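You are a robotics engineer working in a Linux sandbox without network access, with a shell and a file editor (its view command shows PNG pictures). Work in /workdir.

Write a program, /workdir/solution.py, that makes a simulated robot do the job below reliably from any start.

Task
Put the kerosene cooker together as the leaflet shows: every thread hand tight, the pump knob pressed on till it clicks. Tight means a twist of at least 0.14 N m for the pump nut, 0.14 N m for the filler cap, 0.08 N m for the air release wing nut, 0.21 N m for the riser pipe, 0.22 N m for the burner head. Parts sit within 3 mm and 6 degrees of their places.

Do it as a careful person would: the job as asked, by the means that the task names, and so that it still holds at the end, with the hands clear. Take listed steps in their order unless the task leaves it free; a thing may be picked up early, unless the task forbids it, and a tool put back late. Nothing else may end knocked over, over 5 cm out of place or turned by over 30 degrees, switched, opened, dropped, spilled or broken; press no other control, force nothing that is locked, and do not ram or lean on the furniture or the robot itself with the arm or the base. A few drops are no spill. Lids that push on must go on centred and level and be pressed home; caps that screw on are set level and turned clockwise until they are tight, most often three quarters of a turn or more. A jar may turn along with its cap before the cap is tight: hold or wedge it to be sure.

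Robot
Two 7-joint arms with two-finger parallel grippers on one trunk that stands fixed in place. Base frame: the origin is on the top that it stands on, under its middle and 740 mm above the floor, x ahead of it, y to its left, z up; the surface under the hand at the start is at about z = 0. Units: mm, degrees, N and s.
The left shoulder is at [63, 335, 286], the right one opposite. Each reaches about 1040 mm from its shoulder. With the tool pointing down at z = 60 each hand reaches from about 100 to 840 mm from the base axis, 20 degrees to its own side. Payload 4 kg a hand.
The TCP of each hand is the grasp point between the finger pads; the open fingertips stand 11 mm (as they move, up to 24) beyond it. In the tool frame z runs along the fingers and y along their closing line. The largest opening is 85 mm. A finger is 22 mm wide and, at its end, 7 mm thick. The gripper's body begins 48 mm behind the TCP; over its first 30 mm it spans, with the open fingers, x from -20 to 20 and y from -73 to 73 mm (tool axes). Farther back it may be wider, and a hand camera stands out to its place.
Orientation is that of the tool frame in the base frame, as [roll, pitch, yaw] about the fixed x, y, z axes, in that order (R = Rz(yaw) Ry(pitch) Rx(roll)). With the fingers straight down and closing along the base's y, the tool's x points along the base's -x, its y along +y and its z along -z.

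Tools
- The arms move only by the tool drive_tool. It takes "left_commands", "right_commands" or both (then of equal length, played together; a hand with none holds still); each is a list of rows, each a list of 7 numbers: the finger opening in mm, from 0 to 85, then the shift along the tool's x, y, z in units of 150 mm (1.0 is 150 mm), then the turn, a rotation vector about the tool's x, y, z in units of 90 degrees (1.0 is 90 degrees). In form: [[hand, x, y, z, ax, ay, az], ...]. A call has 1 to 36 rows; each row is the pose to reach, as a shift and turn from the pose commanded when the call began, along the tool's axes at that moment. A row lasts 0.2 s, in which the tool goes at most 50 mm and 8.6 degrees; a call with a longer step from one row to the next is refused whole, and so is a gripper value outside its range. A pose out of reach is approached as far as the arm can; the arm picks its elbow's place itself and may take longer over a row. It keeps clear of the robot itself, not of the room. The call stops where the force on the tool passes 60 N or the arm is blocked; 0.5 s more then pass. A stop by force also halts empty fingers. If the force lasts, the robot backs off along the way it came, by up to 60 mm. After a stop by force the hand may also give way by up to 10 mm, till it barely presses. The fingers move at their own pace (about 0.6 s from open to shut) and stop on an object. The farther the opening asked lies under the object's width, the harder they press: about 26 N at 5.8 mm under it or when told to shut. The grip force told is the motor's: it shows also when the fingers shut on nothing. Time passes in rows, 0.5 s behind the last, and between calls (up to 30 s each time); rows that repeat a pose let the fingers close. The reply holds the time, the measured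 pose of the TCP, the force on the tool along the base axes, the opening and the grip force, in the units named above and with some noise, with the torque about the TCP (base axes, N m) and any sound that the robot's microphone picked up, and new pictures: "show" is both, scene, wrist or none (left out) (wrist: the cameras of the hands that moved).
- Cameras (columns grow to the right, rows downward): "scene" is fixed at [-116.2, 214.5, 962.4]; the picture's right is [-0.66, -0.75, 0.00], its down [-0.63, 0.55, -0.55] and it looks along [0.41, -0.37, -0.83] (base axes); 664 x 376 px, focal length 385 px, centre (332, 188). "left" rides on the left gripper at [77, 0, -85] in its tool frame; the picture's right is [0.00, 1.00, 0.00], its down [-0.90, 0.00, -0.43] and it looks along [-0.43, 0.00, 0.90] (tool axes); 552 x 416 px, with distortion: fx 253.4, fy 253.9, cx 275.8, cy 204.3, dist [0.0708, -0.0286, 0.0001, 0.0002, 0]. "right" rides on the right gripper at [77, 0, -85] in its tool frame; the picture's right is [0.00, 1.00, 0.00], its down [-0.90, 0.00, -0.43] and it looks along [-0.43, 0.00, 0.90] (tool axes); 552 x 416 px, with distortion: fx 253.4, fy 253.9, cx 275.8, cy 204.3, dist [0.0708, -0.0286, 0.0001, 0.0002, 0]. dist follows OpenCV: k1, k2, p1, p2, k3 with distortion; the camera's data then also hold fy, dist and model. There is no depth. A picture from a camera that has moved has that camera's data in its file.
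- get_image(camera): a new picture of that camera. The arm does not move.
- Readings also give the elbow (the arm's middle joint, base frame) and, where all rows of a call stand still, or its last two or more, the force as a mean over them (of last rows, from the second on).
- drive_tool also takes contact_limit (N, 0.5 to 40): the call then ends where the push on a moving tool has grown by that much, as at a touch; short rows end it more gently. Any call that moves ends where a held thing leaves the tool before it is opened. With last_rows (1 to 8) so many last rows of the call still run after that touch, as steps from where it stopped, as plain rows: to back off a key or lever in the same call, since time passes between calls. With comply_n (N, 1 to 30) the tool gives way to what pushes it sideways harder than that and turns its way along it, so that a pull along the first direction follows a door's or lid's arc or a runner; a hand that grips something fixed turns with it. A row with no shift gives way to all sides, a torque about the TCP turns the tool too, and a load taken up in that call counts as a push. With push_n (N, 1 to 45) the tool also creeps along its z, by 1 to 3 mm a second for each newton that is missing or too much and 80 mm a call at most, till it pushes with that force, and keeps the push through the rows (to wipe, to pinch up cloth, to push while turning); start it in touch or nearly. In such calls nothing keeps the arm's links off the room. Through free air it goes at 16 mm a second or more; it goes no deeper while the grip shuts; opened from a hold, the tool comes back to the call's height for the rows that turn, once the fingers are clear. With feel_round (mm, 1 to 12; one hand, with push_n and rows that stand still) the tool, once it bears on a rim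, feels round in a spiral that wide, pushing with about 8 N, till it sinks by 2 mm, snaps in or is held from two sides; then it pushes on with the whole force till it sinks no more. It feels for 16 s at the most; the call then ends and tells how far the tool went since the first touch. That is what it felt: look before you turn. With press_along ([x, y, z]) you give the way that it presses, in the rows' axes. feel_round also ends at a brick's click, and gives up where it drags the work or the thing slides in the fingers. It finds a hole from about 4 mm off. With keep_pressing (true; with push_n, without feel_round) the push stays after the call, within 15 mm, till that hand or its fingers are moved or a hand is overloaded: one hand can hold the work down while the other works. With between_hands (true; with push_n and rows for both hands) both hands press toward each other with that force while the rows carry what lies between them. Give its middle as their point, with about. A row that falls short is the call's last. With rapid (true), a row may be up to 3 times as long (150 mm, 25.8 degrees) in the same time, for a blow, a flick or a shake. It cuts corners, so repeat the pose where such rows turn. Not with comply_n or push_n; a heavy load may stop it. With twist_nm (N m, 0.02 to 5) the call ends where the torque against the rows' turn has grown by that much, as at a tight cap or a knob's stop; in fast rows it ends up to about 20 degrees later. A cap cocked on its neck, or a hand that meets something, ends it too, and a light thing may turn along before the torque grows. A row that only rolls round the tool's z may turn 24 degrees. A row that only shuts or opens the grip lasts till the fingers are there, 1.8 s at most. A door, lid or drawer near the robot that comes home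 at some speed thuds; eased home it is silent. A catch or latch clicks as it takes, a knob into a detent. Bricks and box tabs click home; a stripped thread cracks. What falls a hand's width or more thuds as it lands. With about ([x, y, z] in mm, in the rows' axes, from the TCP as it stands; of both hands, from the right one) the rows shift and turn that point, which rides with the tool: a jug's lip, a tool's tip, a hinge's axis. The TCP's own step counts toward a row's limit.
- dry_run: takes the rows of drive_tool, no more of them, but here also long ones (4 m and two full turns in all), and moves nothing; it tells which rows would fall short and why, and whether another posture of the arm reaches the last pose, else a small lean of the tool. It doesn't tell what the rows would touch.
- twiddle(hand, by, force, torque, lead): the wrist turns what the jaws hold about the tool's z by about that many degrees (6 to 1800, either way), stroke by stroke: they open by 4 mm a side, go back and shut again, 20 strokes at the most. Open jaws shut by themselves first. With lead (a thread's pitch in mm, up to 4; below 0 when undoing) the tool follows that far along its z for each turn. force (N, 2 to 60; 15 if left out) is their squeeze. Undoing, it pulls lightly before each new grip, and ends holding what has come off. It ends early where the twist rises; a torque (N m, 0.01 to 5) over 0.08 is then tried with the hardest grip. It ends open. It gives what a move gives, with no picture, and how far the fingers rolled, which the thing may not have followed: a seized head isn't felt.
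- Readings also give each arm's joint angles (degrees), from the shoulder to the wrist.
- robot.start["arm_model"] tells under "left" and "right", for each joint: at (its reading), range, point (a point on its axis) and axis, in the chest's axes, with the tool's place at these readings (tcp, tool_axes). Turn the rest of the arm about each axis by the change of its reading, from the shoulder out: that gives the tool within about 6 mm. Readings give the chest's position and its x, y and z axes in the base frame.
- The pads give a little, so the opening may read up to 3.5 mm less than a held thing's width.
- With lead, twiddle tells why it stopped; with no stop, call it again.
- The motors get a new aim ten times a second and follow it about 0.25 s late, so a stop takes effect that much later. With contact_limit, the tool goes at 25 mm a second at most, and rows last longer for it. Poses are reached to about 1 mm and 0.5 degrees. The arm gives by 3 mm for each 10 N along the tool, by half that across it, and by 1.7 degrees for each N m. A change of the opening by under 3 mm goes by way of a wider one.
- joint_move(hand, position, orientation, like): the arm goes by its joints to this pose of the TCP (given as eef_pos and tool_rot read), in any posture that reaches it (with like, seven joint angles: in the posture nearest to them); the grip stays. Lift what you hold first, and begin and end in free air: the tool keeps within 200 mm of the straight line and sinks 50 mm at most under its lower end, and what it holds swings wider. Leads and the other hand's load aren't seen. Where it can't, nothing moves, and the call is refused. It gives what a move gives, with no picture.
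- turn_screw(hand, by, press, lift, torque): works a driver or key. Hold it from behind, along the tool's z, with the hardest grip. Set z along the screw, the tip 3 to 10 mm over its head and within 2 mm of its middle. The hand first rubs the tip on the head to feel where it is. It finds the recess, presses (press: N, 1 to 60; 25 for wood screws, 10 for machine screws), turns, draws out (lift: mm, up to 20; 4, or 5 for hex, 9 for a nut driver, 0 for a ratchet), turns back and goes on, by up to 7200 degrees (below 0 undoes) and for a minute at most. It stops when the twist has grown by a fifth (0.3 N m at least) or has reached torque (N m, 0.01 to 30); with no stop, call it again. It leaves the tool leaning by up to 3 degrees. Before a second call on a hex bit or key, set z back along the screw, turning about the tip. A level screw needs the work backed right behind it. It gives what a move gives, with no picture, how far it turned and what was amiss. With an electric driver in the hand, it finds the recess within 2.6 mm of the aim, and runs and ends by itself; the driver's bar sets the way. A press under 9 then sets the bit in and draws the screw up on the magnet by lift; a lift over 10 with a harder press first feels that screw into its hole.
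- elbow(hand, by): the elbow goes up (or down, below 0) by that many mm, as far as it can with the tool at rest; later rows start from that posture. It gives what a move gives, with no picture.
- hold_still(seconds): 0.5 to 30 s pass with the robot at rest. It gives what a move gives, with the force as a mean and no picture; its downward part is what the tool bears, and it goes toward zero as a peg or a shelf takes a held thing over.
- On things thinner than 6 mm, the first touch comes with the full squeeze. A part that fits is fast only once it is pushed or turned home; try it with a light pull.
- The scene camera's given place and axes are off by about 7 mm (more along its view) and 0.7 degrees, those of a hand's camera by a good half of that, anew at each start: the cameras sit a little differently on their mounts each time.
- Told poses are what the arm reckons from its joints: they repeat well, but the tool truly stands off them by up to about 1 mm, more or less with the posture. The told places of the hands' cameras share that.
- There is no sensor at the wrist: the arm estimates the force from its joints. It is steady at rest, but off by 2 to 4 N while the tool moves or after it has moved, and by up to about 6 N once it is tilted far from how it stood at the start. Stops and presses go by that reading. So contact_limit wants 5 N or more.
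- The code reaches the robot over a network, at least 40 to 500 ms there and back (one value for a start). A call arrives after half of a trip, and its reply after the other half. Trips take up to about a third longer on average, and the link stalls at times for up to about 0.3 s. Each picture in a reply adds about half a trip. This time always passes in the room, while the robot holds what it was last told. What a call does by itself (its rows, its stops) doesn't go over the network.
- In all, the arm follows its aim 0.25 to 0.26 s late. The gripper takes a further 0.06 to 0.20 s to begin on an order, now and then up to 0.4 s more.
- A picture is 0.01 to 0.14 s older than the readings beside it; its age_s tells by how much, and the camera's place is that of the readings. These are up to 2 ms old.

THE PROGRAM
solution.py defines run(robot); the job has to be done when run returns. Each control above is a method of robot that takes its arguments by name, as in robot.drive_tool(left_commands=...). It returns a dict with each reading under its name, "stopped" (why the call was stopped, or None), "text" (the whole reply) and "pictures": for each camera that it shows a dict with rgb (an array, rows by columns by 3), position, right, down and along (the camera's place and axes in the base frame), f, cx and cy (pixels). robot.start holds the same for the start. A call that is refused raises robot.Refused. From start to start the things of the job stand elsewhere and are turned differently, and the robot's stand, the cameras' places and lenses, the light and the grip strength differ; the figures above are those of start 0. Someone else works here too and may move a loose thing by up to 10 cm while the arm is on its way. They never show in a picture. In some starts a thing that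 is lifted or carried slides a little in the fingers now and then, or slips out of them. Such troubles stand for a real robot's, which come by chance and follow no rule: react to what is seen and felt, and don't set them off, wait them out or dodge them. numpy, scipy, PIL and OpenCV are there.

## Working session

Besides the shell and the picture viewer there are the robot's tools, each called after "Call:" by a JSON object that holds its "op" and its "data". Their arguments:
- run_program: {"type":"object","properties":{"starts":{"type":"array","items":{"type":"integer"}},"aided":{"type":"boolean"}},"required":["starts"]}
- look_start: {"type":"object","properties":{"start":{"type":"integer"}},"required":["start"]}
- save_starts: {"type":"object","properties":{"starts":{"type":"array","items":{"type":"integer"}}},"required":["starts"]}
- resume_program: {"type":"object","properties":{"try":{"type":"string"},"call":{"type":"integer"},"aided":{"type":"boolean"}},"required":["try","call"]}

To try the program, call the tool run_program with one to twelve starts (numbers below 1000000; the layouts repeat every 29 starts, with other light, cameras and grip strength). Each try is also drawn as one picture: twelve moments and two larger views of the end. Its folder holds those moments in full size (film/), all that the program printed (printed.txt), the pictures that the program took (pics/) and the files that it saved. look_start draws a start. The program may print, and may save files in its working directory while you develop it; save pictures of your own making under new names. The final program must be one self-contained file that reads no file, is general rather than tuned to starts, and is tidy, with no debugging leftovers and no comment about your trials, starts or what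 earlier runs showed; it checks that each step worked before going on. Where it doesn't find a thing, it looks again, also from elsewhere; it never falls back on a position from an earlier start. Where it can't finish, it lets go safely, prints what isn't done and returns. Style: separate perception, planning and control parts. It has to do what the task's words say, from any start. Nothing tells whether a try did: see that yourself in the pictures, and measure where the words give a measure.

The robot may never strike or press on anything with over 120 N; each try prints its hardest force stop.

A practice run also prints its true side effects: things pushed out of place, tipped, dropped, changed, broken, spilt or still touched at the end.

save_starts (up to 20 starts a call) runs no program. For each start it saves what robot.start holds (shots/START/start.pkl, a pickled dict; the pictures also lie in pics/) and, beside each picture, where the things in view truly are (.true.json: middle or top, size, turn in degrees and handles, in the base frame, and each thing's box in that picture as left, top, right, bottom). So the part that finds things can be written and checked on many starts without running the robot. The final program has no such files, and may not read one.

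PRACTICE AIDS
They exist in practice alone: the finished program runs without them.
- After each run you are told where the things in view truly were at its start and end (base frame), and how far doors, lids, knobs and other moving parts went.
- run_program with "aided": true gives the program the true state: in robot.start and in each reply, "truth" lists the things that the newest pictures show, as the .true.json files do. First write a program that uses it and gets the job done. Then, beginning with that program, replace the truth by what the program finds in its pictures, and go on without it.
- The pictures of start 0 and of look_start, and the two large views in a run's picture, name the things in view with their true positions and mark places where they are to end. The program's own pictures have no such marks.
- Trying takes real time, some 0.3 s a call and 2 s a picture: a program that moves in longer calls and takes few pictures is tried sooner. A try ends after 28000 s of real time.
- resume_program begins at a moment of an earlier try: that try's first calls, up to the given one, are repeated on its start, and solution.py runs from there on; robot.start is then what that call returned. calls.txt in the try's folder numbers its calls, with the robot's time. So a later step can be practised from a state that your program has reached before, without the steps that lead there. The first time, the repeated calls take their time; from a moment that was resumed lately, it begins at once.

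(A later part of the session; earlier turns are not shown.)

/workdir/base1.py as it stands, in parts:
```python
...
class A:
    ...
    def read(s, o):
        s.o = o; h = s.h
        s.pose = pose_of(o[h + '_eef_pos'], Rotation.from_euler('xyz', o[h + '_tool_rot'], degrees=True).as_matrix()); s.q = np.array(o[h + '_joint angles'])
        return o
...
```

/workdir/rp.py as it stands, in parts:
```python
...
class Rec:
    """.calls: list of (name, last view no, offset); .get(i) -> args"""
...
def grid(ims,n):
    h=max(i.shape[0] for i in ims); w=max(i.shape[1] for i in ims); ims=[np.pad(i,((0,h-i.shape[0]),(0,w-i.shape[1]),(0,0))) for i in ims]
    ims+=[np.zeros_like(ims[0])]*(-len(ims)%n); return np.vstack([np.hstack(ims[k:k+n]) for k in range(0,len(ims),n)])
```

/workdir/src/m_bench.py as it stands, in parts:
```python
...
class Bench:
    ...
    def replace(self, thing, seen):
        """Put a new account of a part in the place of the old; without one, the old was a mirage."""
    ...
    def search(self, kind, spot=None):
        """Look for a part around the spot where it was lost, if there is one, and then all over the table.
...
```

View /tmp/v.png

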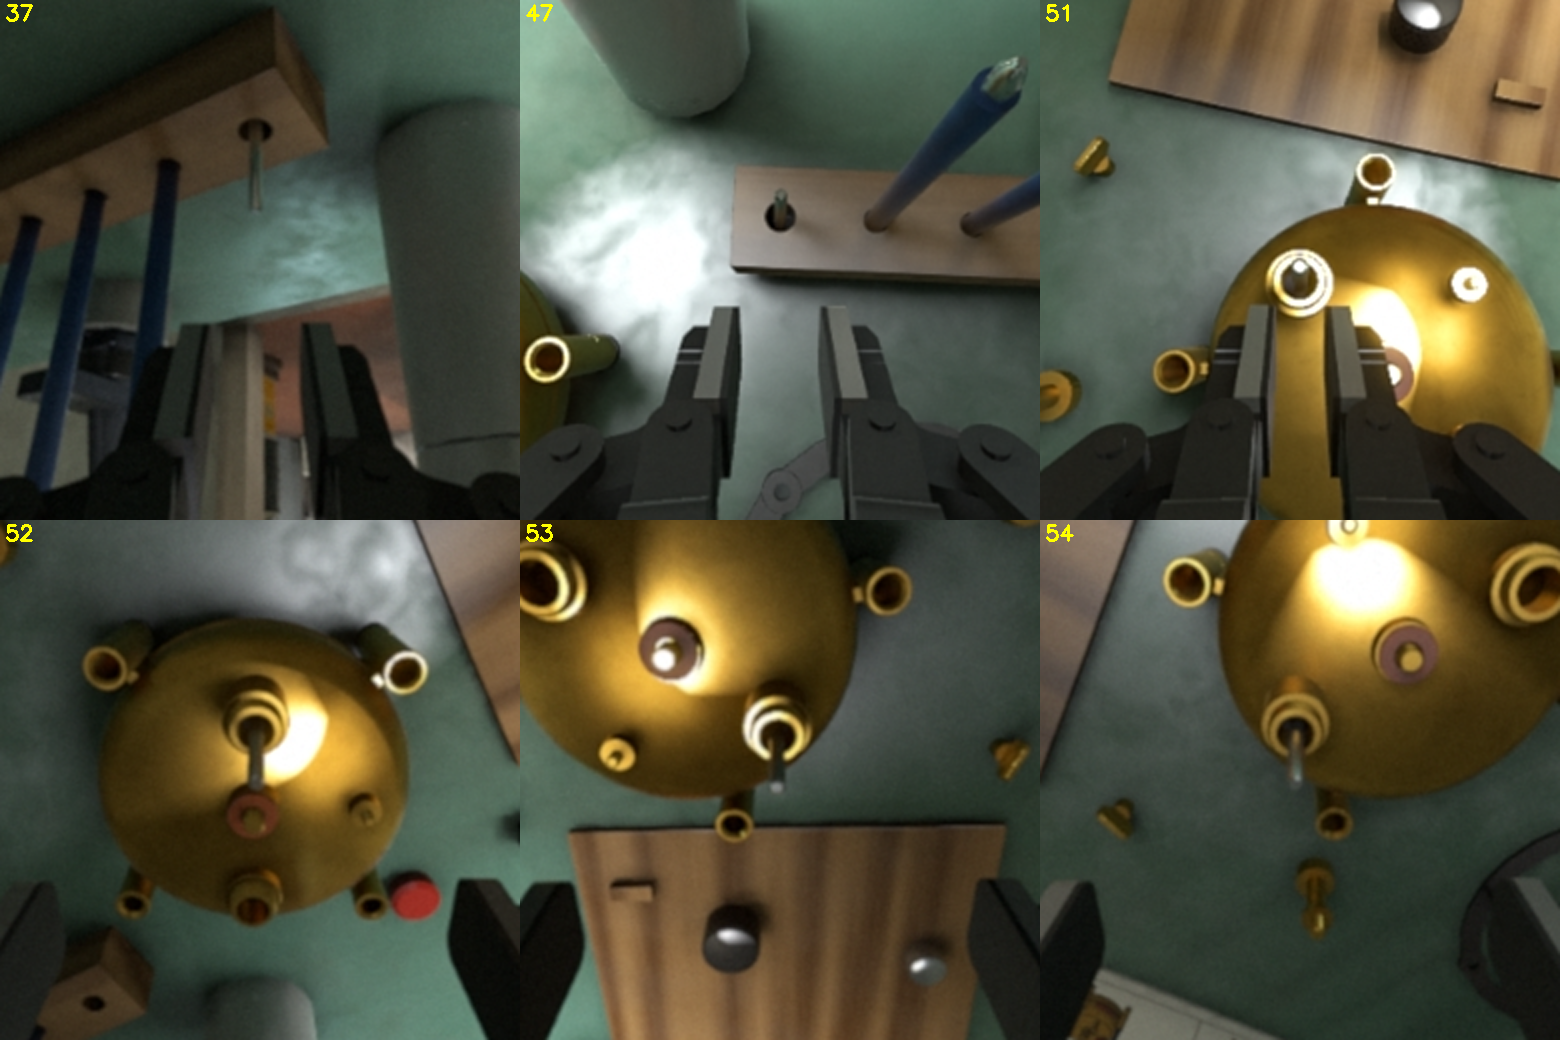

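```bash
cd /workdir && ls -d runs/*/rec.pkl | wc -l && du -sh runs | tail -1 && cat trace.py && ls runs | tr '\n' ' '
```

```text
65
7.2G	runs


# ---- dev tracing (not part of the final program) ----
import pickle as _pk, time as _time, traceback as _tb, io as _io, os as _os, resource as _res
_G = globals(); _LOG = open('log.txt', 'w'); _S = dict(t=0.0, calls=0, truth=None, kind=None, views=0); _REC = open('rec.pkl', 'wb')
np.set_printoptions(precision=1, suppress=True, linewidth=220)
def _log(*a): print('%6.1f #%d' % (_S['t'], _S['calls']), *a, file=_LOG, flush=True)
class _P(_pk.Pickler):
    def persistent_id(s, o):
        if isinstance(o, Kind): return ('kind', o.name)
        if isinstance(o, type) and _G.get(o.__name__) is o and o.__module__ == __name__: return ('class', o.__name__)
        if isinstance(o, View) and hasattr(o, 'no'): return ('view', o.no, o.lens.mount.tolist(), None if o.lens.table is None else o.lens.table.tolist())
        if o is _S.get('robot'): return ('robot',)
def _rec(*o): _P(_REC).dump(o); _REC.flush()
def _th(t): return 'None' if t is None else f'{t.kind.name[-9:]} q{t.quality:.2f} n{t.edges} {t.middle} t{tilt_of(t.pose):.1f}'
def _true(name=None):
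    return [(t['centre'], t['tilt']) + ((t['yaw'],) if 'tank' in t['name'] else ()) for t in _S['truth'] or [] if t['name'] == (name or _S['kind'])] if _S['truth'] else ''
def _wrap(owner, name, after=None, before=None):
    f = owner[name] if isinstance(owner, dict) else getattr(owner, name)
    def g(*a, **k):
        if before: before(*a, **k)
        t0 = _time.process_time(); r = f(*a, **k); _S['cpu'] = _time.process_time() - t0
        if after: after(r, *a, **k)
        return r
    owner.__setitem__(name, g) if isinstance(owner, dict) else setattr(owner, name, g)
def _noted(r, arm, reply):
    _S['t'] = reply['time_s']
    if reply.get('truth'): _S['truth'] = reply['truth']
    if reply.get('heard'): _log('HEARD', reply['heard'])
    if reply.get('stopped') and 'as much as was asked' not in reply['stopped'] and 'torque grew' not in reply['stopped']: _log('STOPPED', arm.side, reply['stopped'][:140], arm.pose[:3, 3], reply[arm.side + '_ft_force'])
    if arm.fell_short and _S.get('control') != 'elbow': _log('SHORT', [v for k, v in reply.items() if 'out of reach' in k], arm.joints)
    arm.force = reply[arm.side + '_ft_force']; _S['tw'] = _S.get('tw', [0])[-3:] + [arm.twist]
_wrap(Arm, 'note', _noted)
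class _Abort(BaseException): pass
def _count(arm, control, **k):
    if _S['t'] > _CFG.get('time', 2200) or _os.path.exists('/workdir/STOP') or _S.get('setbacks', 0) > _CFG.get('setbacks', 12): raise _Abort()
    _S['calls'] += 1; _S['control'] = control
_wrap(Arm, 'call', before=_count)
def _looked(v, arm):
    v.no = _S['views']; _S['views'] += 1; p = arm.reply['pictures'][arm.side]
    _rec('view', v.no, arm.side, {**p, 'rgb': cv2.imencode('.png', np.asarray(p['rgb']))[1].tobytes()}, v.tool, v.width, arm.reply.get('truth'), _S['t'])
_wrap(Arm, 'look', _looked)
_init = Setback.__init__
def _sb(s, m, spot=None): _init(s, m, spot); _S['setbacks'] = _S.get('setbacks', 0) + (not any(f.name == 'view_from' for f in _tb.extract_stack())); _log('SETBACK', m, spot, '<'.join(f.name for f in _tb.extract_stack()[-2::-1] if f.name != 'g').split('<carry_out')[0][:50])
Setback.__init__ = _sb
_wrap(Arm, 'follow', lambda r, arm, route: _log('  went', arm.side, arm.aim[:3, 3], len(route.postures), 'tres', route.trespass, arm.joints.round()))
_wrap(Arm, 'probe', lambda r, arm, pose, force, **k: _log('  probe', force, r, 'left %.1f' % pose_gap(arm.pose, pose, 0), 'part', (arm.pose @ arm.load.held)[:3, 3] if arm.load else '', arm.force))
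_wrap(Arm, 'feel_round', lambda r, arm: _log('  felt', arm.pose[:3, 3], arm.reply['text'][-200:].replace('\n', ' ') if 0 else {k: v for k, v in arm.reply.items() if not k.startswith(('left_', 'right_', 'chest', 'text', 'pictures', 'truth', 'time'))}))
def _recorded(name, show):
    def after(r, *a, **k): _log(' ', name, 'v%d' % (_S['views'] - 1), show(r, *a), '%.1fs' % _S['cpu'])
    _wrap(_G, name, after, lambda *a, **k: _rec('call', name, a, k))
_recorded('find_again', lambda r, views, thing, *a: f'{_th(r)} moved {r.middle - thing.middle if r else 0} {_true()}')
_recorded('find_in_hand', lambda r, view, kind, held, *a: f'q{r.quality:.2f} n{r.edges} d{(r.pose - held)[:3, 3]} r{rotation_vector(r.pose @ inverse(held))} at {carry(view.tool @ r.pose, kind.middle)} {_true()}')
_recorded('find_cooker', lambda r, view, tank, *a: f'q{r.quality:.2f} n{r.edges} d{(r.pose - tank)[:3, 3]} at {r.pose[:3, 3]} {heading(r.pose[:3, 0]):.1f} {_true("cooker tank")}')
_recorded('find_on_cooker', lambda r, view, kind, seat, *a: f'{_th(r)} d{(r.pose - seat)[:3, 3]} {_true()}')
_wrap(_G, 'find_large', lambda r, *a: _log('  large', _th(r), '%.1fs' % _S['cpu']))
_wrap(_G, 'find_stray_rod', lambda r, *a: _log('  stray', _th(r), '%.1fs' % _S['cpu']))
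_wrap(_G, 'find_rods', lambda r, *a: _log('  rods', [_th(t) for t in r]))
_wrap(_G, 'find_small', lambda r, *a: _log('  small %.1fs' % _S['cpu'], *('\n      ' + _th(t) for t in r)))
_wrap(Planner, 'choose', lambda p, pl, *a: _log('  plan', p and ('LR'[pl.linkages.index(p.linkage)], round(p.cost, 1), 'lean %.0f' % tilt_of(p.grip.pose @ turn(X, 180)), None if p.spot is None else (p.spot[:3, 3], round(tilt_of(p.spot)))), '%.1fs' % _S['cpu']))
_wrap(Job, 'lift', lambda r, job, arm, *a: _log('  lifted', arm.width, arm.squeeze, arm.load.held[:3, 3]))
_wrap(Screwing, 'stroke', lambda r, s, *a: _log('  stroke %.0f/%.0f' % (s.turned, s.needed), 'RESISTED' if r else '', 'twist %.2f' % (_S['tw'][-2] - _S['tw'][-1]), s.arm.pose[:3, 3], s.arm.joints[[2, 6]]))
_wrap(Bench, 'search', before=lambda b, kind, spot=None: _log('SEARCH', kind.name, spot))
_wrap(Bench, 'scrutinise', lambda r, b, t, *a: _log('  scrutiny', _th(t), '->', _th(r), r and len(r.views), _true(t.kind.name)))
_wrap(_G, 'follow_up', lambda r, view, t, *a: _log('  followed', _th(r), r and len(r.views)))
def _drop(job, arm, step):
    k = str(STEPS.index(step)); how = _CFG.get('drop', {}).pop(k, None)
    if how is None: return
    tank = job.bench.tank.middle; p = arm.aim[:3, 3]; goal = p + (tank - p) * [1, 1, 0] * how[0]; goal[2] = how[1]
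    job.bench.travel(arm, pose_of(goal, arm.aim[:3, :3]) @ turn(Y, (how + [0])[2])); w = arm.opening; load, arm.load = arm.load, None; _log('  FORCED DROP', arm.aim[:3, 3])
    arm.drive([arm.aim] * 2, load.grip.hold.width + 12); arm.load = load; arm.grip(w)
_wrap(Job, 'insert', before=_drop)
def _lose(r, s, *a):
    k = str(STEPS.index(s.step)); n = _CFG.get('lose', {}).get(k)
    if n is not None and s.turned > n:
        del _CFG['lose'][k]; _log('  FORCED LOSS'); s.arm.load = None; s.arm.grip(s.opening); raise Setback('forced loss', s.frame[:3, 3])
_wrap(Screwing, 'take_hold', _lose)
def _step(job, step):
    _S['kind'] = step.kind.name; _log('==', step.kind.name, 'cpu %.0f' % _time.process_time(), 'mem %d' % (_res.getrusage(_res.RUSAGE_SELF).ru_maxrss // 1024), _time.strftime('%H:%M:%S'))
    b = _io.BytesIO(); keep = [(a.reply, a.sounds) for a in job.bench.arms]
    for a in job.bench.arms: a.reply = None
    _P(b).dump(job); _rec('state', STEPS.index(step), _S['calls'], b.getvalue())
    for a, (r, s) in zip(job.bench.arms, keep): a.reply = r
_wrap(Job, 'carry_out', before=_step)
import json as _js
_ALL = _js.load(open('/workdir/devcfg.json')); _CFG = {**_ALL.get('all', {}), **_ALL.get(_os.getcwd().split('start')[-1], {})}
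ATTEMPTS = _CFG.get('attempts', ATTEMPTS)
def _yaw(arm):
    arm.drive([arm.aim], show='wrist'); return [(t['name'][-5:], t['yaw'], t['foot_top_z']) for t in _S['truth'] or [] if t['name'] in (_S['kind'], 'cooker tank', 'riser pipe')]
def _measure(r, s):
    if not _CFG.get('measure') or not s.hold.is_round or abs(s.grip[2, 2]) < 0.999: return
    arm = s.arm; s.take_hold(s.first); arm.load = None; arm.grip(s.hold.width + 7); _log('  MEASURE', _yaw(arm), heading(arm.pose[:3, 0]))
    for tq in (s.step.thread.tight, s.step.thread.tight + 0.1):
        rep = arm.call('twiddle', hand=arm.side, by=20, torque=tq, lead=1.5); arm.aim, arm.opening = arm.pose, arm.width
        _log('  MEASURE', tq, rep['stopped'], rep.get('fingers rolled'), rep.get('strokes'), 'hd %.0f' % heading(arm.pose[:3, 0]), arm.width, _yaw(arm))
_wrap(Screwing, 'tighten', _measure)
class _U(_pk.Unpickler):
    def persistent_load(s, p):
        return {'kind': lambda: next(k for k in _G.values() if isinstance(k, Kind) and k.name == p[1]), 'class': lambda: _G[p[1]], 'robot': lambda: _S['robot'], 'view': lambda: _view(*p[1:])}[p[0]]()
    def find_class(s, m, n): return _G[n] if n in _G and isinstance(_G[n], type) and _G[n].__module__ == __name__ else super().find_class(m, n)
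def _view(no, mount, table):
    _, _, side, p, tool, width, *_ = _S['old'][no]; lens = Lens(np.array(mount)); lens.table = None if table is None else np.float32(table)
    v = View({**p, 'rgb': cv2.imdecode(np.frombuffer(p['rgb'], np.uint8), 1)}, lens, tool, width).mask_fingers(); v.no = no; return v
def _resumed(robot, folder, index):
    f = open(f'/workdir/runs/{folder}/rec.pkl', 'rb'); _S['old'] = {}
    while True:
        r = _U(f).load()
        if r[0] == 'view': _S['old'][r[1]] = r; _rec(*r); _S['views'] = r[1] + 1
        if r[0] == 'state' and r[1] == index: break
    job = _U(_io.BytesIO(r[3])).load(); _S['calls'] = r[2]; del _S['old']
    for a in job.bench.arms: a.note(robot.start)
    return job
def _dev(robot):
    if 'resume' in _CFG: job = _resumed(robot, _CFG['resume'], _CFG['steps'][0])
    else: job = Job(robot); job.bench.survey()
    for k in _CFG['steps']:
        try: job.carry_out(STEPS[k]); _log('DONE', STEPS[k].kind.name)
        except Impasse as e: _log('IMPASSE', e)
    job.stand_clear()
_run = run
def run(robot):
    _S['robot'] = robot; _log('pid', _os.getpid(), _os.getcwd(), _time.strftime('%H:%M:%S'))
    try: (_dev if 'steps' in _CFG else _run)(robot)
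    except _Abort: _log('ABORT'); print('watchdog')
    except BaseException: _log(_tb.format_exc()); raise
    finally: _log('END cpu %.0f' % _time.process_time(), _time.strftime('%H:%M:%S'))
003_start17 004_start17 005_start17 006_start20 007_start12 007_start14 007_start4 007_start9 008_start20 009_start14 010_start14 011_start14 012_start14 013_start4 014_start0 014_start18 014_start21 014_start9 015_start0 015_start18 015_start21 015_start9 016_start0 016_start18 016_start2 016_start21 016_start24 016_start3 016_start4 016_start9 017_start14 017_start9 018_start0 018_start14 018_start18 018_start3 018_start4 018_start9 019_start0 019_start1 019_start16 019_start21 019_start25 019_start3 019_start4 019_start7 019_start9 020_start1 020_start10 020_start11 020_start12 020_start16 020_start17 020_start2 020_start25 020_start5 020_start6 020_start7 020_start8 021_start0 022_start32 022_start34 022_start35 022_start36 022_start40 022_start42 022_start44 022_start48 022_start49 022_start51 022_start53 022_start56 023_start42 023_start56 023_start63 023_start64 023_start65 023_start68 023_start69 023_start72 023_start76 023_start81 023_start84 023_start86 024_start42 024_start56 024_start63 024_start64 024_start65 024_start68 024_start69 024_start72 024_start76 024_start81 024_start84 024_start86 
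```

```bash
cd /workdir && cat > st2.py <<'E'
import glob,re,collections
rows=collections.defaultdict(list)
for f in sorted(glob.glob('runs/02[0-9]_*/log.txt')+glob.glob('runs/019_*/log.txt')):
    kind=None
    for l in open(f):
        m=re.search(r'== (.*) cpu',l)
        if m: kind=m.group(1)
        m=re.search(r'find_in_hand v(\d+) q([\d.]+) n(\d+) d\[(.*?)\] r\[(.*?)\]',l)
        if m:
            d=list(map(float,m.group(4).split())); r=list(map(float,m.group(5).split()))
            rows[kind].append((f.split('/')[1],int(m.group(1)),float(m.group(2)),int(m.group(3)),d,r))
for k,v in rows.items():
    big=[x for x in v if (max(map(abs,x[4]))>1.5 or max(map(abs,x[5]))>2) ]
    import numpy as np
    print('==',k,len(v),'q p10/50',np.percentile([x[2] for x in v],[5,10,50]).round(2),'n med',np.median([x[3] for x in v]),'moved',len(big))
    for x in big: print('    ',*x)
E
python st2.py | cut -c1-120
```

```text
== fibre washer 87 q p10/50 [0.53 0.55 0.63] n med 96.0 moved 4
     019_start0 28 0.6 105 [-4.8, 0.1, 5.5] [-0.0, -12.3, -0.0]
     019_start0 31 0.63 105 [2.8, 0.2, -3.7] [-0.0, -7.4, -0.0]
     020_start10 23 0.72 92 [0.0, 0.1, -3.0] [-0.0, -0.0, -0.0]
     020_start2 35 0.65 107 [-5.0, 0.2, 4.3] [-0.0, -7.6, 0.0]
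== pump plunger 100 q p10/50 [0.45 0.47 0.55] n med 87.0 moved 16
     019_start0 37 0.55 91 [-0.0, -0.0, -3.1] [-0.0, -0.0, 0.0]
     019_start0 38 0.58 87 [0.0, 0.1, -2.8] [-0.0, 0.0, -0.0]
     019_start0 41 0.65 85 [-0.1, -0.1, -3.3] [0.0, -0.0, 0.0]
     019_start0 43 0.71 69 [-9.7, -0.2, -1.6] [0.0, -12.4, -0.0]
     019_start1 31 0.55 77 [0.1, -0.1, -2.6] [0.0, 0.0, 0.0]
     019_start25 59 0.52 115 [-1.4, -0.2, -1.8] [0.1, 0.0, -0.0]
     019_start25 60 0.59 112 [-1.5, 0.0, -2.3] [-0.0, -0.0, 0.0]
     019_start25 64 0.63 110 [-1.0, -0.0, -1.6] [0.0, -0.0, -0.0]
     019_start25 67 0.54 109 [-1.8, -0.1, -2.7] [0.0, -0.0, -0.0]
     019_start25 69 0.6 96 [-11.4, 0.2, 5.2] [-0.0, -4.6, 0.0]
     019_start25 72 0.52 118 [-1.7, -0.0, -2.4] [0.0, -0.0, -0.0]
     019_start4 35 0.66 77 [-0.0, 0.1, -3.1] [-0.0, -0.0, -0.0]
     019_start7 29 0.5 76 [-0.0, -0.2, -3.1] [0.0, -0.0, -0.0]
     019_start9 31 0.63 78 [-0.0, -0.0, -3.0] [0.0, -0.0, 0.0]
     020_start7 32 0.63 75 [-1.7, -0.0, -3.0] [0.0, 0.1, 0.0]
     024_start69 54 0.49 98 [0.7, 0.3, 5.2] [-0.0, 0.0, 0.0]
== air release wing nut 127 q p10/50 [0.27 0.31 0.5 ] n med 14.0 moved 20
     019_start3 34 0.61 8 [-0.0, -0.0, -2.3] [0.0, -0.0, -0.0]
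     019_start4 46 0.49 19 [-0.0, 0.0, 3.2] [-0.0, -0.0, -0.0]
     019_start9 39 0.77 24 [-8.3, 0.0, 15.0] [-0.0, -14.8, 0.0]
     020_start12 42 0.54 47 [0.1, -0.1, 14.3] [0.0, 0.0, -0.0]
     020_start12 43 0.42 84 [12.6, 0.1, 13.1] [-0.0, 15.0, 0.0]
     020_start12 44 0.41 99 [26.2, 0.1, 6.6] [-0.0, 19.9, 0.0]
     020_start12 46 0.34 114 [23.4, -0.2, -11.8] [0.0, 20.0, -0.0]
     022_start32 37 0.58 14 [-0.1, -0.0, 1.6] [0.0, -0.0, 0.0]
     022_start48 46 0.61 8 [-0.0, 0.0, -2.8] [-0.0, -0.0, -0.0]
     024_start56 37 0.45 10 [0.0, -0.0, -1.9] [0.0, 0.0, 0.0]
     024_start69 61 0.78 82 [-2.1, -0.2, 1.0] [0.0, -2.0, -0.0]
     024_start69 65 0.44 39 [0.1, -0.0, 15.5] [-0.0, 0.0, -0.0]
     024_start69 66 0.33 84 [11.1, 0.1, 14.4] [-0.0, 15.1, -0.0]
     024_start69 67 0.27 99 [17.1, 0.0, 13.3] [-0.0, 9.7, 0.0]
     024_start69 68 0.27 88 [-22.5, -0.1, 17.5] [0.0, -17.4, -0.0]
     024_start69 69 0.23 44 [-27.5, 0.0, -7.1] [-0.0, -19.7, -0.0]
     024_start69 75 0.37 20 [0.0, 0.0, 4.7] [-0.0, 0.0, 0.0]
     024_start69 76 0.73 38 [10.8, -0.1, -4.7] [0.0, 17.4, -0.0]
     024_start84 42 0.63 22 [-0.0, -0.1, 3.3] [0.0, -0.0, -0.0]
     024_start86 47 0.71 13 [-9.5, -0.0, 13.8] [0.0, -5.2, -0.0]
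== filler cap 74 q p10/50 [0.59 0.61 0.66] n med 145.0 moved 2
     020_start25 46 0.73 142 [-1.1, -0.2, 0.2] [0.0, -2.4, 0.0]
     022_start42 74 0.77 143 [-0.9, -0.1, 1.6] [0.0, -2.5, 0.0]
== pump nut 72 q p10/50 [0.64 0.65 0.76] n med 96.0 moved 5
     019_start9 55 0.9 89 [-0.9, -0.0, 1.1] [-0.0, -2.2, -0.0]
     022_start40 38 0.78 92 [-0.0, 0.1, 2.3] [-0.0, -0.0, -0.0]
     022_start51 55 0.84 89 [-3.0, -0.4, 3.0] [0.0, -2.6, 0.0]
     022_start56 57 0.68 100 [-0.0, 0.2, 3.7] [-0.0, -0.0, -0.0]
     024_start56 56 0.82 101 [-0.4, -0.1, -0.6] [0.0, -2.4, -0.0]
== pump knob 128 q p10/50 [0.59 0.61 0.73] n med 101.0 moved 2
     024_start56 65 0.58 110 [-0.0, 0.1, -1.6] [-0.0, -0.0, -0.0]
     024_start86 80 0.74 103 [0.5, -0.1, 3.7] [0.0, -0.0, -0.0]
== riser pipe 74 q p10/50 [0.61 0.62 0.68] n med 202.0 moved 3
     019_start9 65 0.67 211 [-0.0, 0.0, 2.2] [-0.0, -0.0, 0.0]
     022_start42 89 0.67 219 [-0.1, 0.2, 0.2] [-0.0, -2.1, 0.0]
     022_start42 100 0.74 168 [2.6, 0.0, -1.8] [0.0, 1.1, 0.0]
== priming dish 76 q p10/50 [0.44 0.48 0.65] n med 327.5 moved 2
     019_start0 86 0.62 321 [-2.3, 0.1, 3.0] [-0.0, 5.6, -0.0]
     020_start12 81 0.78 325 [1.0, 0.1, -1.8] [-0.0, 3.4, -0.0]
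== burner head 70 q p10/50 [0.49 0.5  0.57] n med 302.0 moved 3
     020_start17 71 0.55 351 [0.4, 0.0, 1.0] [-0.0, 2.1, 0.0]
     020_start2 96 0.71 261 [-3.5, 0.0, -3.4] [-0.0, -6.5, -0.0]
     022_start36 77 0.62 305 [-0.2, -0.1, 1.6] [0.0, 0.0, -0.0]
== inner burner cap 63 q p10/50 [0.51 0.56 0.69] n med 62.0 moved 3
     019_start3 117 0.77 63 [0.8, -0.1, 1.9] [0.0, 5.2, 0.0]
     019_start3 130 0.68 63 [-0.0, -0.1, 2.5] [0.0, 0.0, 0.0]
     020_start17 79 0.8 67 [-4.5, -0.1, 3.1] [0.0, -3.1, 0.0]
== outer burner cap 62 q p10/50 [0.61 0.62 0.69] n med 112.0 moved 2
     024_start56 124 0.71 119 [0.0, 0.0, 1.9] [0.0, 0.0, 0.0]
     024_start84 86 0.69 102 [0.2, -0.0, -5.1] [0.0, 0.4, -0.0]
== cooker leg 255 q p10/50 [0.6  0.65 0.76] n med 135.0 moved 8
     019_start21 94 0.67 131 [-0.7, 0.3, 2.1] [-0.1, -0.0, -0.0]
     019_start25 164 0.73 135 [0.2, -0.2, 1.9] [0.1, 0.0, 0.0]
     019_start4 150 0.75 126 [-0.4, -0.2, 2.6] [0.1, -0.0, 0.0]
     019_start9 107 0.91 139 [-9.4, -0.2, 22.6] [0.1, -7.1, -0.0]
     020_start11 164 0.79 131 [-0.1, 0.1, 1.7] [-0.0, -0.0, 0.0]
     022_start40 72 0.83 107 [3.5, 0.3, 18.3] [-0.0, 6.3, -0.1]
     022_start44 90 0.73 131 [0.1, -0.1, 2.4] [0.0, 0.0, -0.0]
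     024_start65 53 0.63 148 [-0.0, -0.1, 6.5] [-0.0, -0.0, 0.1]
== pan support 91 q p10/50 [0.15 0.19 0.32] n med 700.0 moved 15
     019_start0 137 0.39 660 [2.7, 0.2, 9.8] [-0.0, 8.8, -0.0]
     019_start0 148 0.4 652 [2.8, 0.3, 10.1] [-0.0, 8.3, -0.0]
     019_start0 159 0.4 663 [2.7, 0.3, 10.7] [-0.0, 9.0, -0.0]
     019_start0 167 0.23 627 [-0.0, 0.0, -3.5] [-0.0, 0.0, 0.0]
     019_start0 170 0.42 657 [2.5, 0.3, 12.2] [-0.0, 9.1, -0.0]
     019_start0 176 0.25 640 [1.8, 0.1, 4.7] [0.0, 7.6, 0.0]
     019_start0 177 0.32 700 [3.5, -0.1, 11.4] [0.0, 8.0, 0.0]
     019_start0 178 0.52 717 [4.0, 0.3, 6.5] [0.1, 7.3, 0.0]
     019_start0 179 0.24 690 [5.3, -0.1, 5.0] [0.0, 8.3, 0.0]
     019_start0 180 0.24 697 [5.8, -0.3, 5.1] [0.0, 7.9, 0.0]
     019_start0 181 0.53 703 [7.3, -0.0, 6.1] [0.1, 8.0, 0.0]
     019_start21 104 0.64 1099 [-0.8, -0.1, 5.2] [-0.1, -5.2, 0.0]
     019_start25 171 0.19 1138 [-1.5, 0.2, 8.2] [-0.1, -8.6, 0.0]
     019_start25 172 0.2 1134 [0.2, -0.2, 5.8] [-0.0, -8.5, 0.0]
     019_start3 160 0.56 661 [1.9, 0.0, 7.9] [-0.1, 9.5, -0.0]
```

```bash
cd /workdir && grep -n "" runs/024_start86/log.txt | cut -c1-170 | sed -n '/== air release/,/== filler/p' | grep -v "stroke" | head -90; cat > v2.py <<'E'
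import sys
from PIL import Image
exec(open('rp.py').read())
ims=[]
x0,y0,x1,y1=map(int,sys.argv[1].split(',')); sc=float(sys.argv[2]); n=int(sys.argv[3])
for a in sys.argv[4:]:
    run,nos=a.split(':'); R=Rec(run)
    for k in map(int,nos.split(',')):
        p=R.raw[k][3]; im=cv2.imdecode(np.frombuffer(p['rgb'],np.uint8),1)[y0:y1,x0:x1]
        im=cv2.resize(im,None,fx=sc,fy=sc,interpolation=cv2.INTER_CUBIC); cv2.putText(im,run.replace('start','')+':'+str(k),(5,20),0,0.6,(255,255,0),2); ims.append(im)
Image.fromarray(grid(ims,n)).save('/tmp/v.png')
E
python v2.py 216,170,336,310 2.6 5 019_start9:38,39,40 024_start86:46,47,48 024_start84:41,42 019_start4:45,46 020_start12:41,42,43 024_start56:36,37
```

```text
81: 304.3 #108 == air release wing nut cpu 59 mem 321 01:20:02
82: 304.3 #108   plan ('R', np.float64(2.2), 'lean 0', None) 0.5s
83: 309.7 #109   went right [ 328.8 -774.   158.1] 1 tres 0.0 [-58.  36.   1.  84.  -1.  60.  68.]
84: 311.5 #111   find_again v36  wing nut q0.20 n81 [ 321.9 -773.6    6.3] t99.3 moved [-6.9  0.4 -7.8]  0.4s
85: 311.5 #111   followed None None
86: 311.5 #111 SETBACK it isn't where it was seen [ 328.8 -774.    14. ] confirm<take
87: 311.5 #111 SEARCH air release wing nut [ 328.8 -774.    14. ]
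88: 316.1 #112   went right [ 328.8 -774.   210. ] 1 tres 0.0 [-60.  33.  -2.  80.   1.  67. 119.]
89: 325.3 #115   went right [ 328.8 -774.   210. ] 1 tres 0.0 [-58.  33.   2.  80.  -1.  68.   1.]
90: 326.1 #116   small 2.1s 
91:       wing nut q0.41 n110 [ 328.8 -774.    14. ] t0.0
92: 329.7 #117   went right [ 328.8 -774.   130. ] 1 tres 0.0 [-58.  38.   2.  86.  -2.  56.   1.]
93: 330.5 #118   find_again v39  wing nut q0.62 n78 [ 329.1 -773.5   14. ] t0.0 moved [0.3 0.5 0. ]  0.4s
94: 330.5 #118   scrutiny  wing nut q0.41 n110 [ 328.8 -774.    14. ] t0.0 ->  wing nut q0.62 n78 [ 329.1 -773.5   14. ] t0.0 1 
95: 330.5 #118   plan ('R', np.float64(3.4), 'lean 0', None) 0.5s
96: 338.2 #119   went right [ 329.1 -773.5  158.1] 1 tres 0.0 [ -60.   36.   -1.   84.    1.   60. -114.]
97: 340.6 #121   find_again v40  wing nut q0.66 n158 [ 328.8 -773.7   14. ] t0.0 moved [-0.3 -0.2  0. ]  0.7s
98: 340.6 #121   followed  wing nut q0.66 n158 [ 328.8 -773.7   14. ] t0.0 2
99: 343.6 #123   find_again v41  wing nut q0.68 n246 [ 328.8 -773.8   14. ] t0.0 moved [ 0.  -0.1  0. ]  1.2s
100: 343.6 #123   followed  wing nut q0.68 n246 [ 328.8 -773.8   14. ] t0.0 3
101: 347.6 #124   probe 10 False left 0.8 part  [0.4, 1.8, 0.9]
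102: 351.4 #127 SETBACK it slipped out of the fingers [ 328.9 -773.9   37.8] call<drive<glide<lift<take
103: 351.4 #127 SEARCH air release wing nut [ 328.9 -773.9   37.8]
104: 353.3 #128   went right [ 328.9 -773.9  210. ] 1 tres 0.0 [ -59.   33.   -0.   79.    0.   68. -120.]
105: 362.5 #131   went right [ 328.9 -773.9  210. ] 1 tres 0.0 [-59.  33.   0.  80.   0.  68.  -0.]
106: 363.3 #132   small 2.5s 
107:       wing nut q0.49 n117 [ 327.9 -773.9   14. ] t0.0
108: 367.3 #133   went right [ 327.9 -773.9  130. ] 1 tres 0.0 [-59.  38.   0.  86.  -1.  56.   1.]
109: 368.1 #134   find_again v44  wing nut q0.62 n78 [ 328.  -773.7   14. ] t0.0 moved [ 0.1  0.1 -0. ]  0.4s
110: 368.1 #134   scrutiny  wing nut q0.49 n117 [ 327.9 -773.9   14. ] t0.0 ->  wing nut q0.62 n78 [ 328.  -773.7   14. ] t0.0 1 
111: 368.1 #134   plan ('R', np.float64(5.3), 'lean 0', None) 0.6s
112: 373.3 #135   went right [ 328.  -773.7  158.1] 1 tres 0.0 [-60.  36.  -1.  84.   0.  60.  64.]
113: 375.7 #137   find_again v45  wing nut q0.62 n146 [ 328.  -773.7   14. ] t0.0 moved [-0.  0. -0.]  0.8s
114: 375.7 #137   find_again v45  wing nut q0.22 n69 [ 332.7 -772.3   14. ] t0.0 moved [ 4.7  1.4 -0. ]  0.4s
115: 375.7 #137   followed  wing nut q0.62 n146 [ 328.  -773.7   14. ] t0.0 2
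116: 379.1 #139   find_again v46  wing nut q0.64 n234 [ 327.9 -773.6   14. ] t0.0 moved [-0.1  0.1 -0. ]  1.1s
117: 379.1 #139   followed  wing nut q0.64 n234 [ 327.9 -773.6   14. ] t0.0 3
118: 382.8 #140   probe 10 False left 1.1 part  [-0.4, 2.3, 0.7]
119: 385.3 #142   lifted 4.0 25.4 [-0.5 -0.  37.5]
120: 391.6 #144   went right [ 342.9 -274.4  155.6] 2 tres 0.0 [ 11.  11.   0. 128.  -0.  42.  93.]
121: 392.4 #145   find_in_hand v47 q0.71 n13 d[-9.5 -0.  13.8] r[ 0.  -5.2 -0. ] at [ 345.  -282.7  118. ]  0.2s
122: 392.4 #145   find_cooker v47 q0.61 n485 d[0.1 0.2 0. ] at [ 388.  -308.2    0.1] -126.8  0.1s
123: 396.7 #147   went right [ 342.  -269.5  170. ] 2 tres 0.0 [  7.   9.   1. 126.  -7.  46. 102.]
124: 397.5 #148   find_in_hand v48 q0.70 n13 d[0. 0. 0.] r[-0. -0.  0.] at [ 342.8 -275.   132.5]  0.2s
125: 397.5 #148   find_cooker v48 q0.64 n456 d[ 0.1 -0.1 -0. ] at [ 388.1 -308.2    0. ] -126.8  0.1s
126: 400.2 #150   find_in_hand v49 q0.45 n13 d[ 0.1 -0.   0. ] r[ 0.  0. -0.] at [ 343.2 -274.5  113.6]  0.2s
127: 400.2 #150   find_cooker v49 q0.63 n426 d[0.1 0.1 0. ] at [ 388.2 -308.1    0.1] -126.8  0.1s
128: 403.6 #152   probe 6 False left 0.4 part [ 343.8 -273.9   80.1] [-0.2, 1.5, -1.8]
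129: 407.7 #155   probe 6 False left 0.5 part [ 344.4 -275.7   79.8] [-1.3, 1.9, 0.3]
130: 411.7 #158   probe 6 False left 0.6 part [ 343.3 -271.9   79.6] [-0.9, 2.5, -0.5]
131: 415.8 #161   probe 6 False left 0.5 part [ 344.7 -277.6   79.8] [0.1, 0.6, -0.1]
132: 419.8 #164   probe 6 False left 0.6 part [ 342.9 -270.2   80. ] [-0.3, 0.7, -1.2]
133: 425.1 #167   went right [ 342.2 -269.6  170.1] 2 tres 0.0 [  5.   9.  -1. 126.  -8.  46. 103.]
134: 425.9 #168   find_in_hand v50 q0.68 n13 d[-0. -0. -0.] r[ 0. -0.  0.] at [ 343.6 -274.9  132. ]  0.2s
135: 425.9 #168   find_cooker v50 q0.65 n450 d[ 0.2 -0.2 -0.1] at [ 388.3 -308.3   -0. ] -126.8  0.1s
136: 428.3 #170   find_in_hand v51 q0.53 n13 d[0.1 0.  0. ] r[-0.  0.  0.] at [ 343.2 -274.3  114.2]  0.2s
137: 428.3 #170   find_cooker v51 q0.63 n421 d[-0.4  0.1  0. ] at [ 387.9 -308.2    0. ] -126.8  0.1s
138: 431.8 #172   probe 6 False left 0.4 part [ 342.6 -274.4   79.7] [-0.4, 2.5, -0.9]
139: 435.8 #175   probe 6 False left 0.6 part [ 342.7 -276.3   80.3] [0.3, 1.5, -0.1]
140: 439.8 #178   probe 6 False left 0.3 part [ 342.4 -272.7   80. ] [-0.5, 0.8, 0.3]
141: 443.9 #181   probe 6 False left 0.3 part [ 343.5 -277.9   79.9] [-1.3, 1.5, -2.5]
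142: 447.9 #184   probe 6 False left 0.6 part [ 341.4 -271.    80.2] [0.5, 1.0, -0.5]
143: 453.3 #187   went right [ 341.9 -269.7  170.1] 2 tres 0.0 [  6.  10.   0. 126.  -8.  46. 103.]
144: 454.1 #188   find_in_hand v52 q0.64 n13 d[-0.  0. -0.] r[ 0. -0.  0.] at [ 343.5 -274.6  131.9]  0.2s
145: 454.1 #188   find_cooker v52 q0.65 n447 d[ 0.3  0.1 -0. ] at [ 388.2 -308.1   -0. ] -126.8  0.1s
146: 456.5 #190   find_in_hand v53 q0.41 n13 d[ 0.1 -0.   0. ] r[0. 0. 0.] at [ 342.9 -274.7  114.5]  0.2s
147: 456.5 #190   find_cooker v53 q0.62 n437 d[-0.2 -0.   0.1] at [ 388.  -308.1    0.1] -126.8  0.1s
148: 459.9 #192   probe 6 False left 0.6 part [ 343.3 -274.2   80.1] [-1.0, 1.1, -1.1]
149: 469.1 #193 STOPPED right stopped in row 2 (right hand): it sank and bears again, or is held from two sides; the commanded pose is now the measured one [ 340.5 -264.6
150: 469.1 #193   felt [ 340.5 -264.6  115.7] {'stopped': 'stopped in row 2 (right hand): it sank and bears again, or is held from two sides; the commanded pose is now th
151: 471.6 #194   probe 6 False left 0.3 part [ 341.3 -269.9   79.8] [-0.7, 1.5, -2.0]
152: 477.1 #197   went right [ 342.  -269.7  170.2] 2 tres 0.0 [  5.   9.  -1. 126.  -7.  46. 102.]
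153: 477.9 #198   find_in_hand v54 q0.66 n13 d[-0. -0. -0.] r[ 0. -0.  0.] at [ 342.5 -275.   131.7]  0.2s
154: 477.9 #198   find_cooker v54 q0.48 n444 d[-0.5 -1.4 -0.1] at [ 387.5 -309.5   -0. ] -126.4  0.1s
155: 480.3 #200   find_in_hand v55 q0.35 n13 d[ 0. -0.  0.] r[ 0.  0. -0.] at [ 342.8 -275.8  113.9]  0.2s
156: 480.3 #200   find_cooker v55 q0.64 n413 d[-0.7 -0.5  0. ] at [ 386.8 -310.     0. ] -125.7  0.1s
157: 484.5 #202   went right [ 340.1 -272.4  170.1] 2 tres 0.0 [  4.   9.  -2. 126.  -7.  46. 104.]
158: 485.4 #203   find_in_hand v56 q0.67 n13 d[-0.  0. -0.] r[ 0. -0.  0.] at [ 341.4 -277.2  132.1]  0.2s
159: 485.4 #203   find_cooker v56 q0.65 n448 d[-0.3 -0.1 -0. ] at [ 386.4 -310.1   -0. ] -125.7  0.1s
160: 487.8 #205   find_in_hand v57 q0.56 n13 d[0.1 0.  0. ] r[-0.  0. -0.] at [ 340.9 -277.9  114.2]  0.2s
161: 487.8 #205   find_cooker v57 q0.63 n441 d[0.2 0.1 0. ] at [ 386.6 -310.     0. ] -125.7  0.1s
162: 491.2 #207   probe 6 False left 0.5 part [ 340.9 -276.9   79.8] [1.7, 1.2, -0.5]
163: 500.0 #208 STOPPED right stopped in row 2 (right hand): it sank and bears again, or is held from two sides; the commanded pose is now the measured one [ 339.9 -265.9
164: 500.0 #208   felt [ 339.9 -265.9  115.4] {'stopped': 'stopped in row 2 (right hand): it sank and bears again, or is held from two sides; the commanded pose is now th
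165: 502.4 #209   probe 6 False left 0.4 part [ 341.8 -270.5   79.7] [0.3, 0.5, -1.8]
166: 503.8 #210 SETBACK it doesn't go on None insert<mount
167: 509.5 #212   went right [ 337.6 -772.7   97. ] 2 tres 0.0 [-58.  41.  -1.  87.   1.  52.  63.]
168: 510.3 #213   find_in_hand v58 q0.64 n13 d[-0.  0. -0.] r[-0. -0.  0.] at [ 329.  -773.1   59.6]  0.1s
169: 513.7 #215   probe 6 False left 0.5 part [ 328.3 -774.1   -5.2] [0.2, 2.4, -1.3]
170: 516.2 #217   plan ('R', np.float64(9.2), 'lean 0', (array([  30., -640.,    0.]), 0)) 5.1s
```

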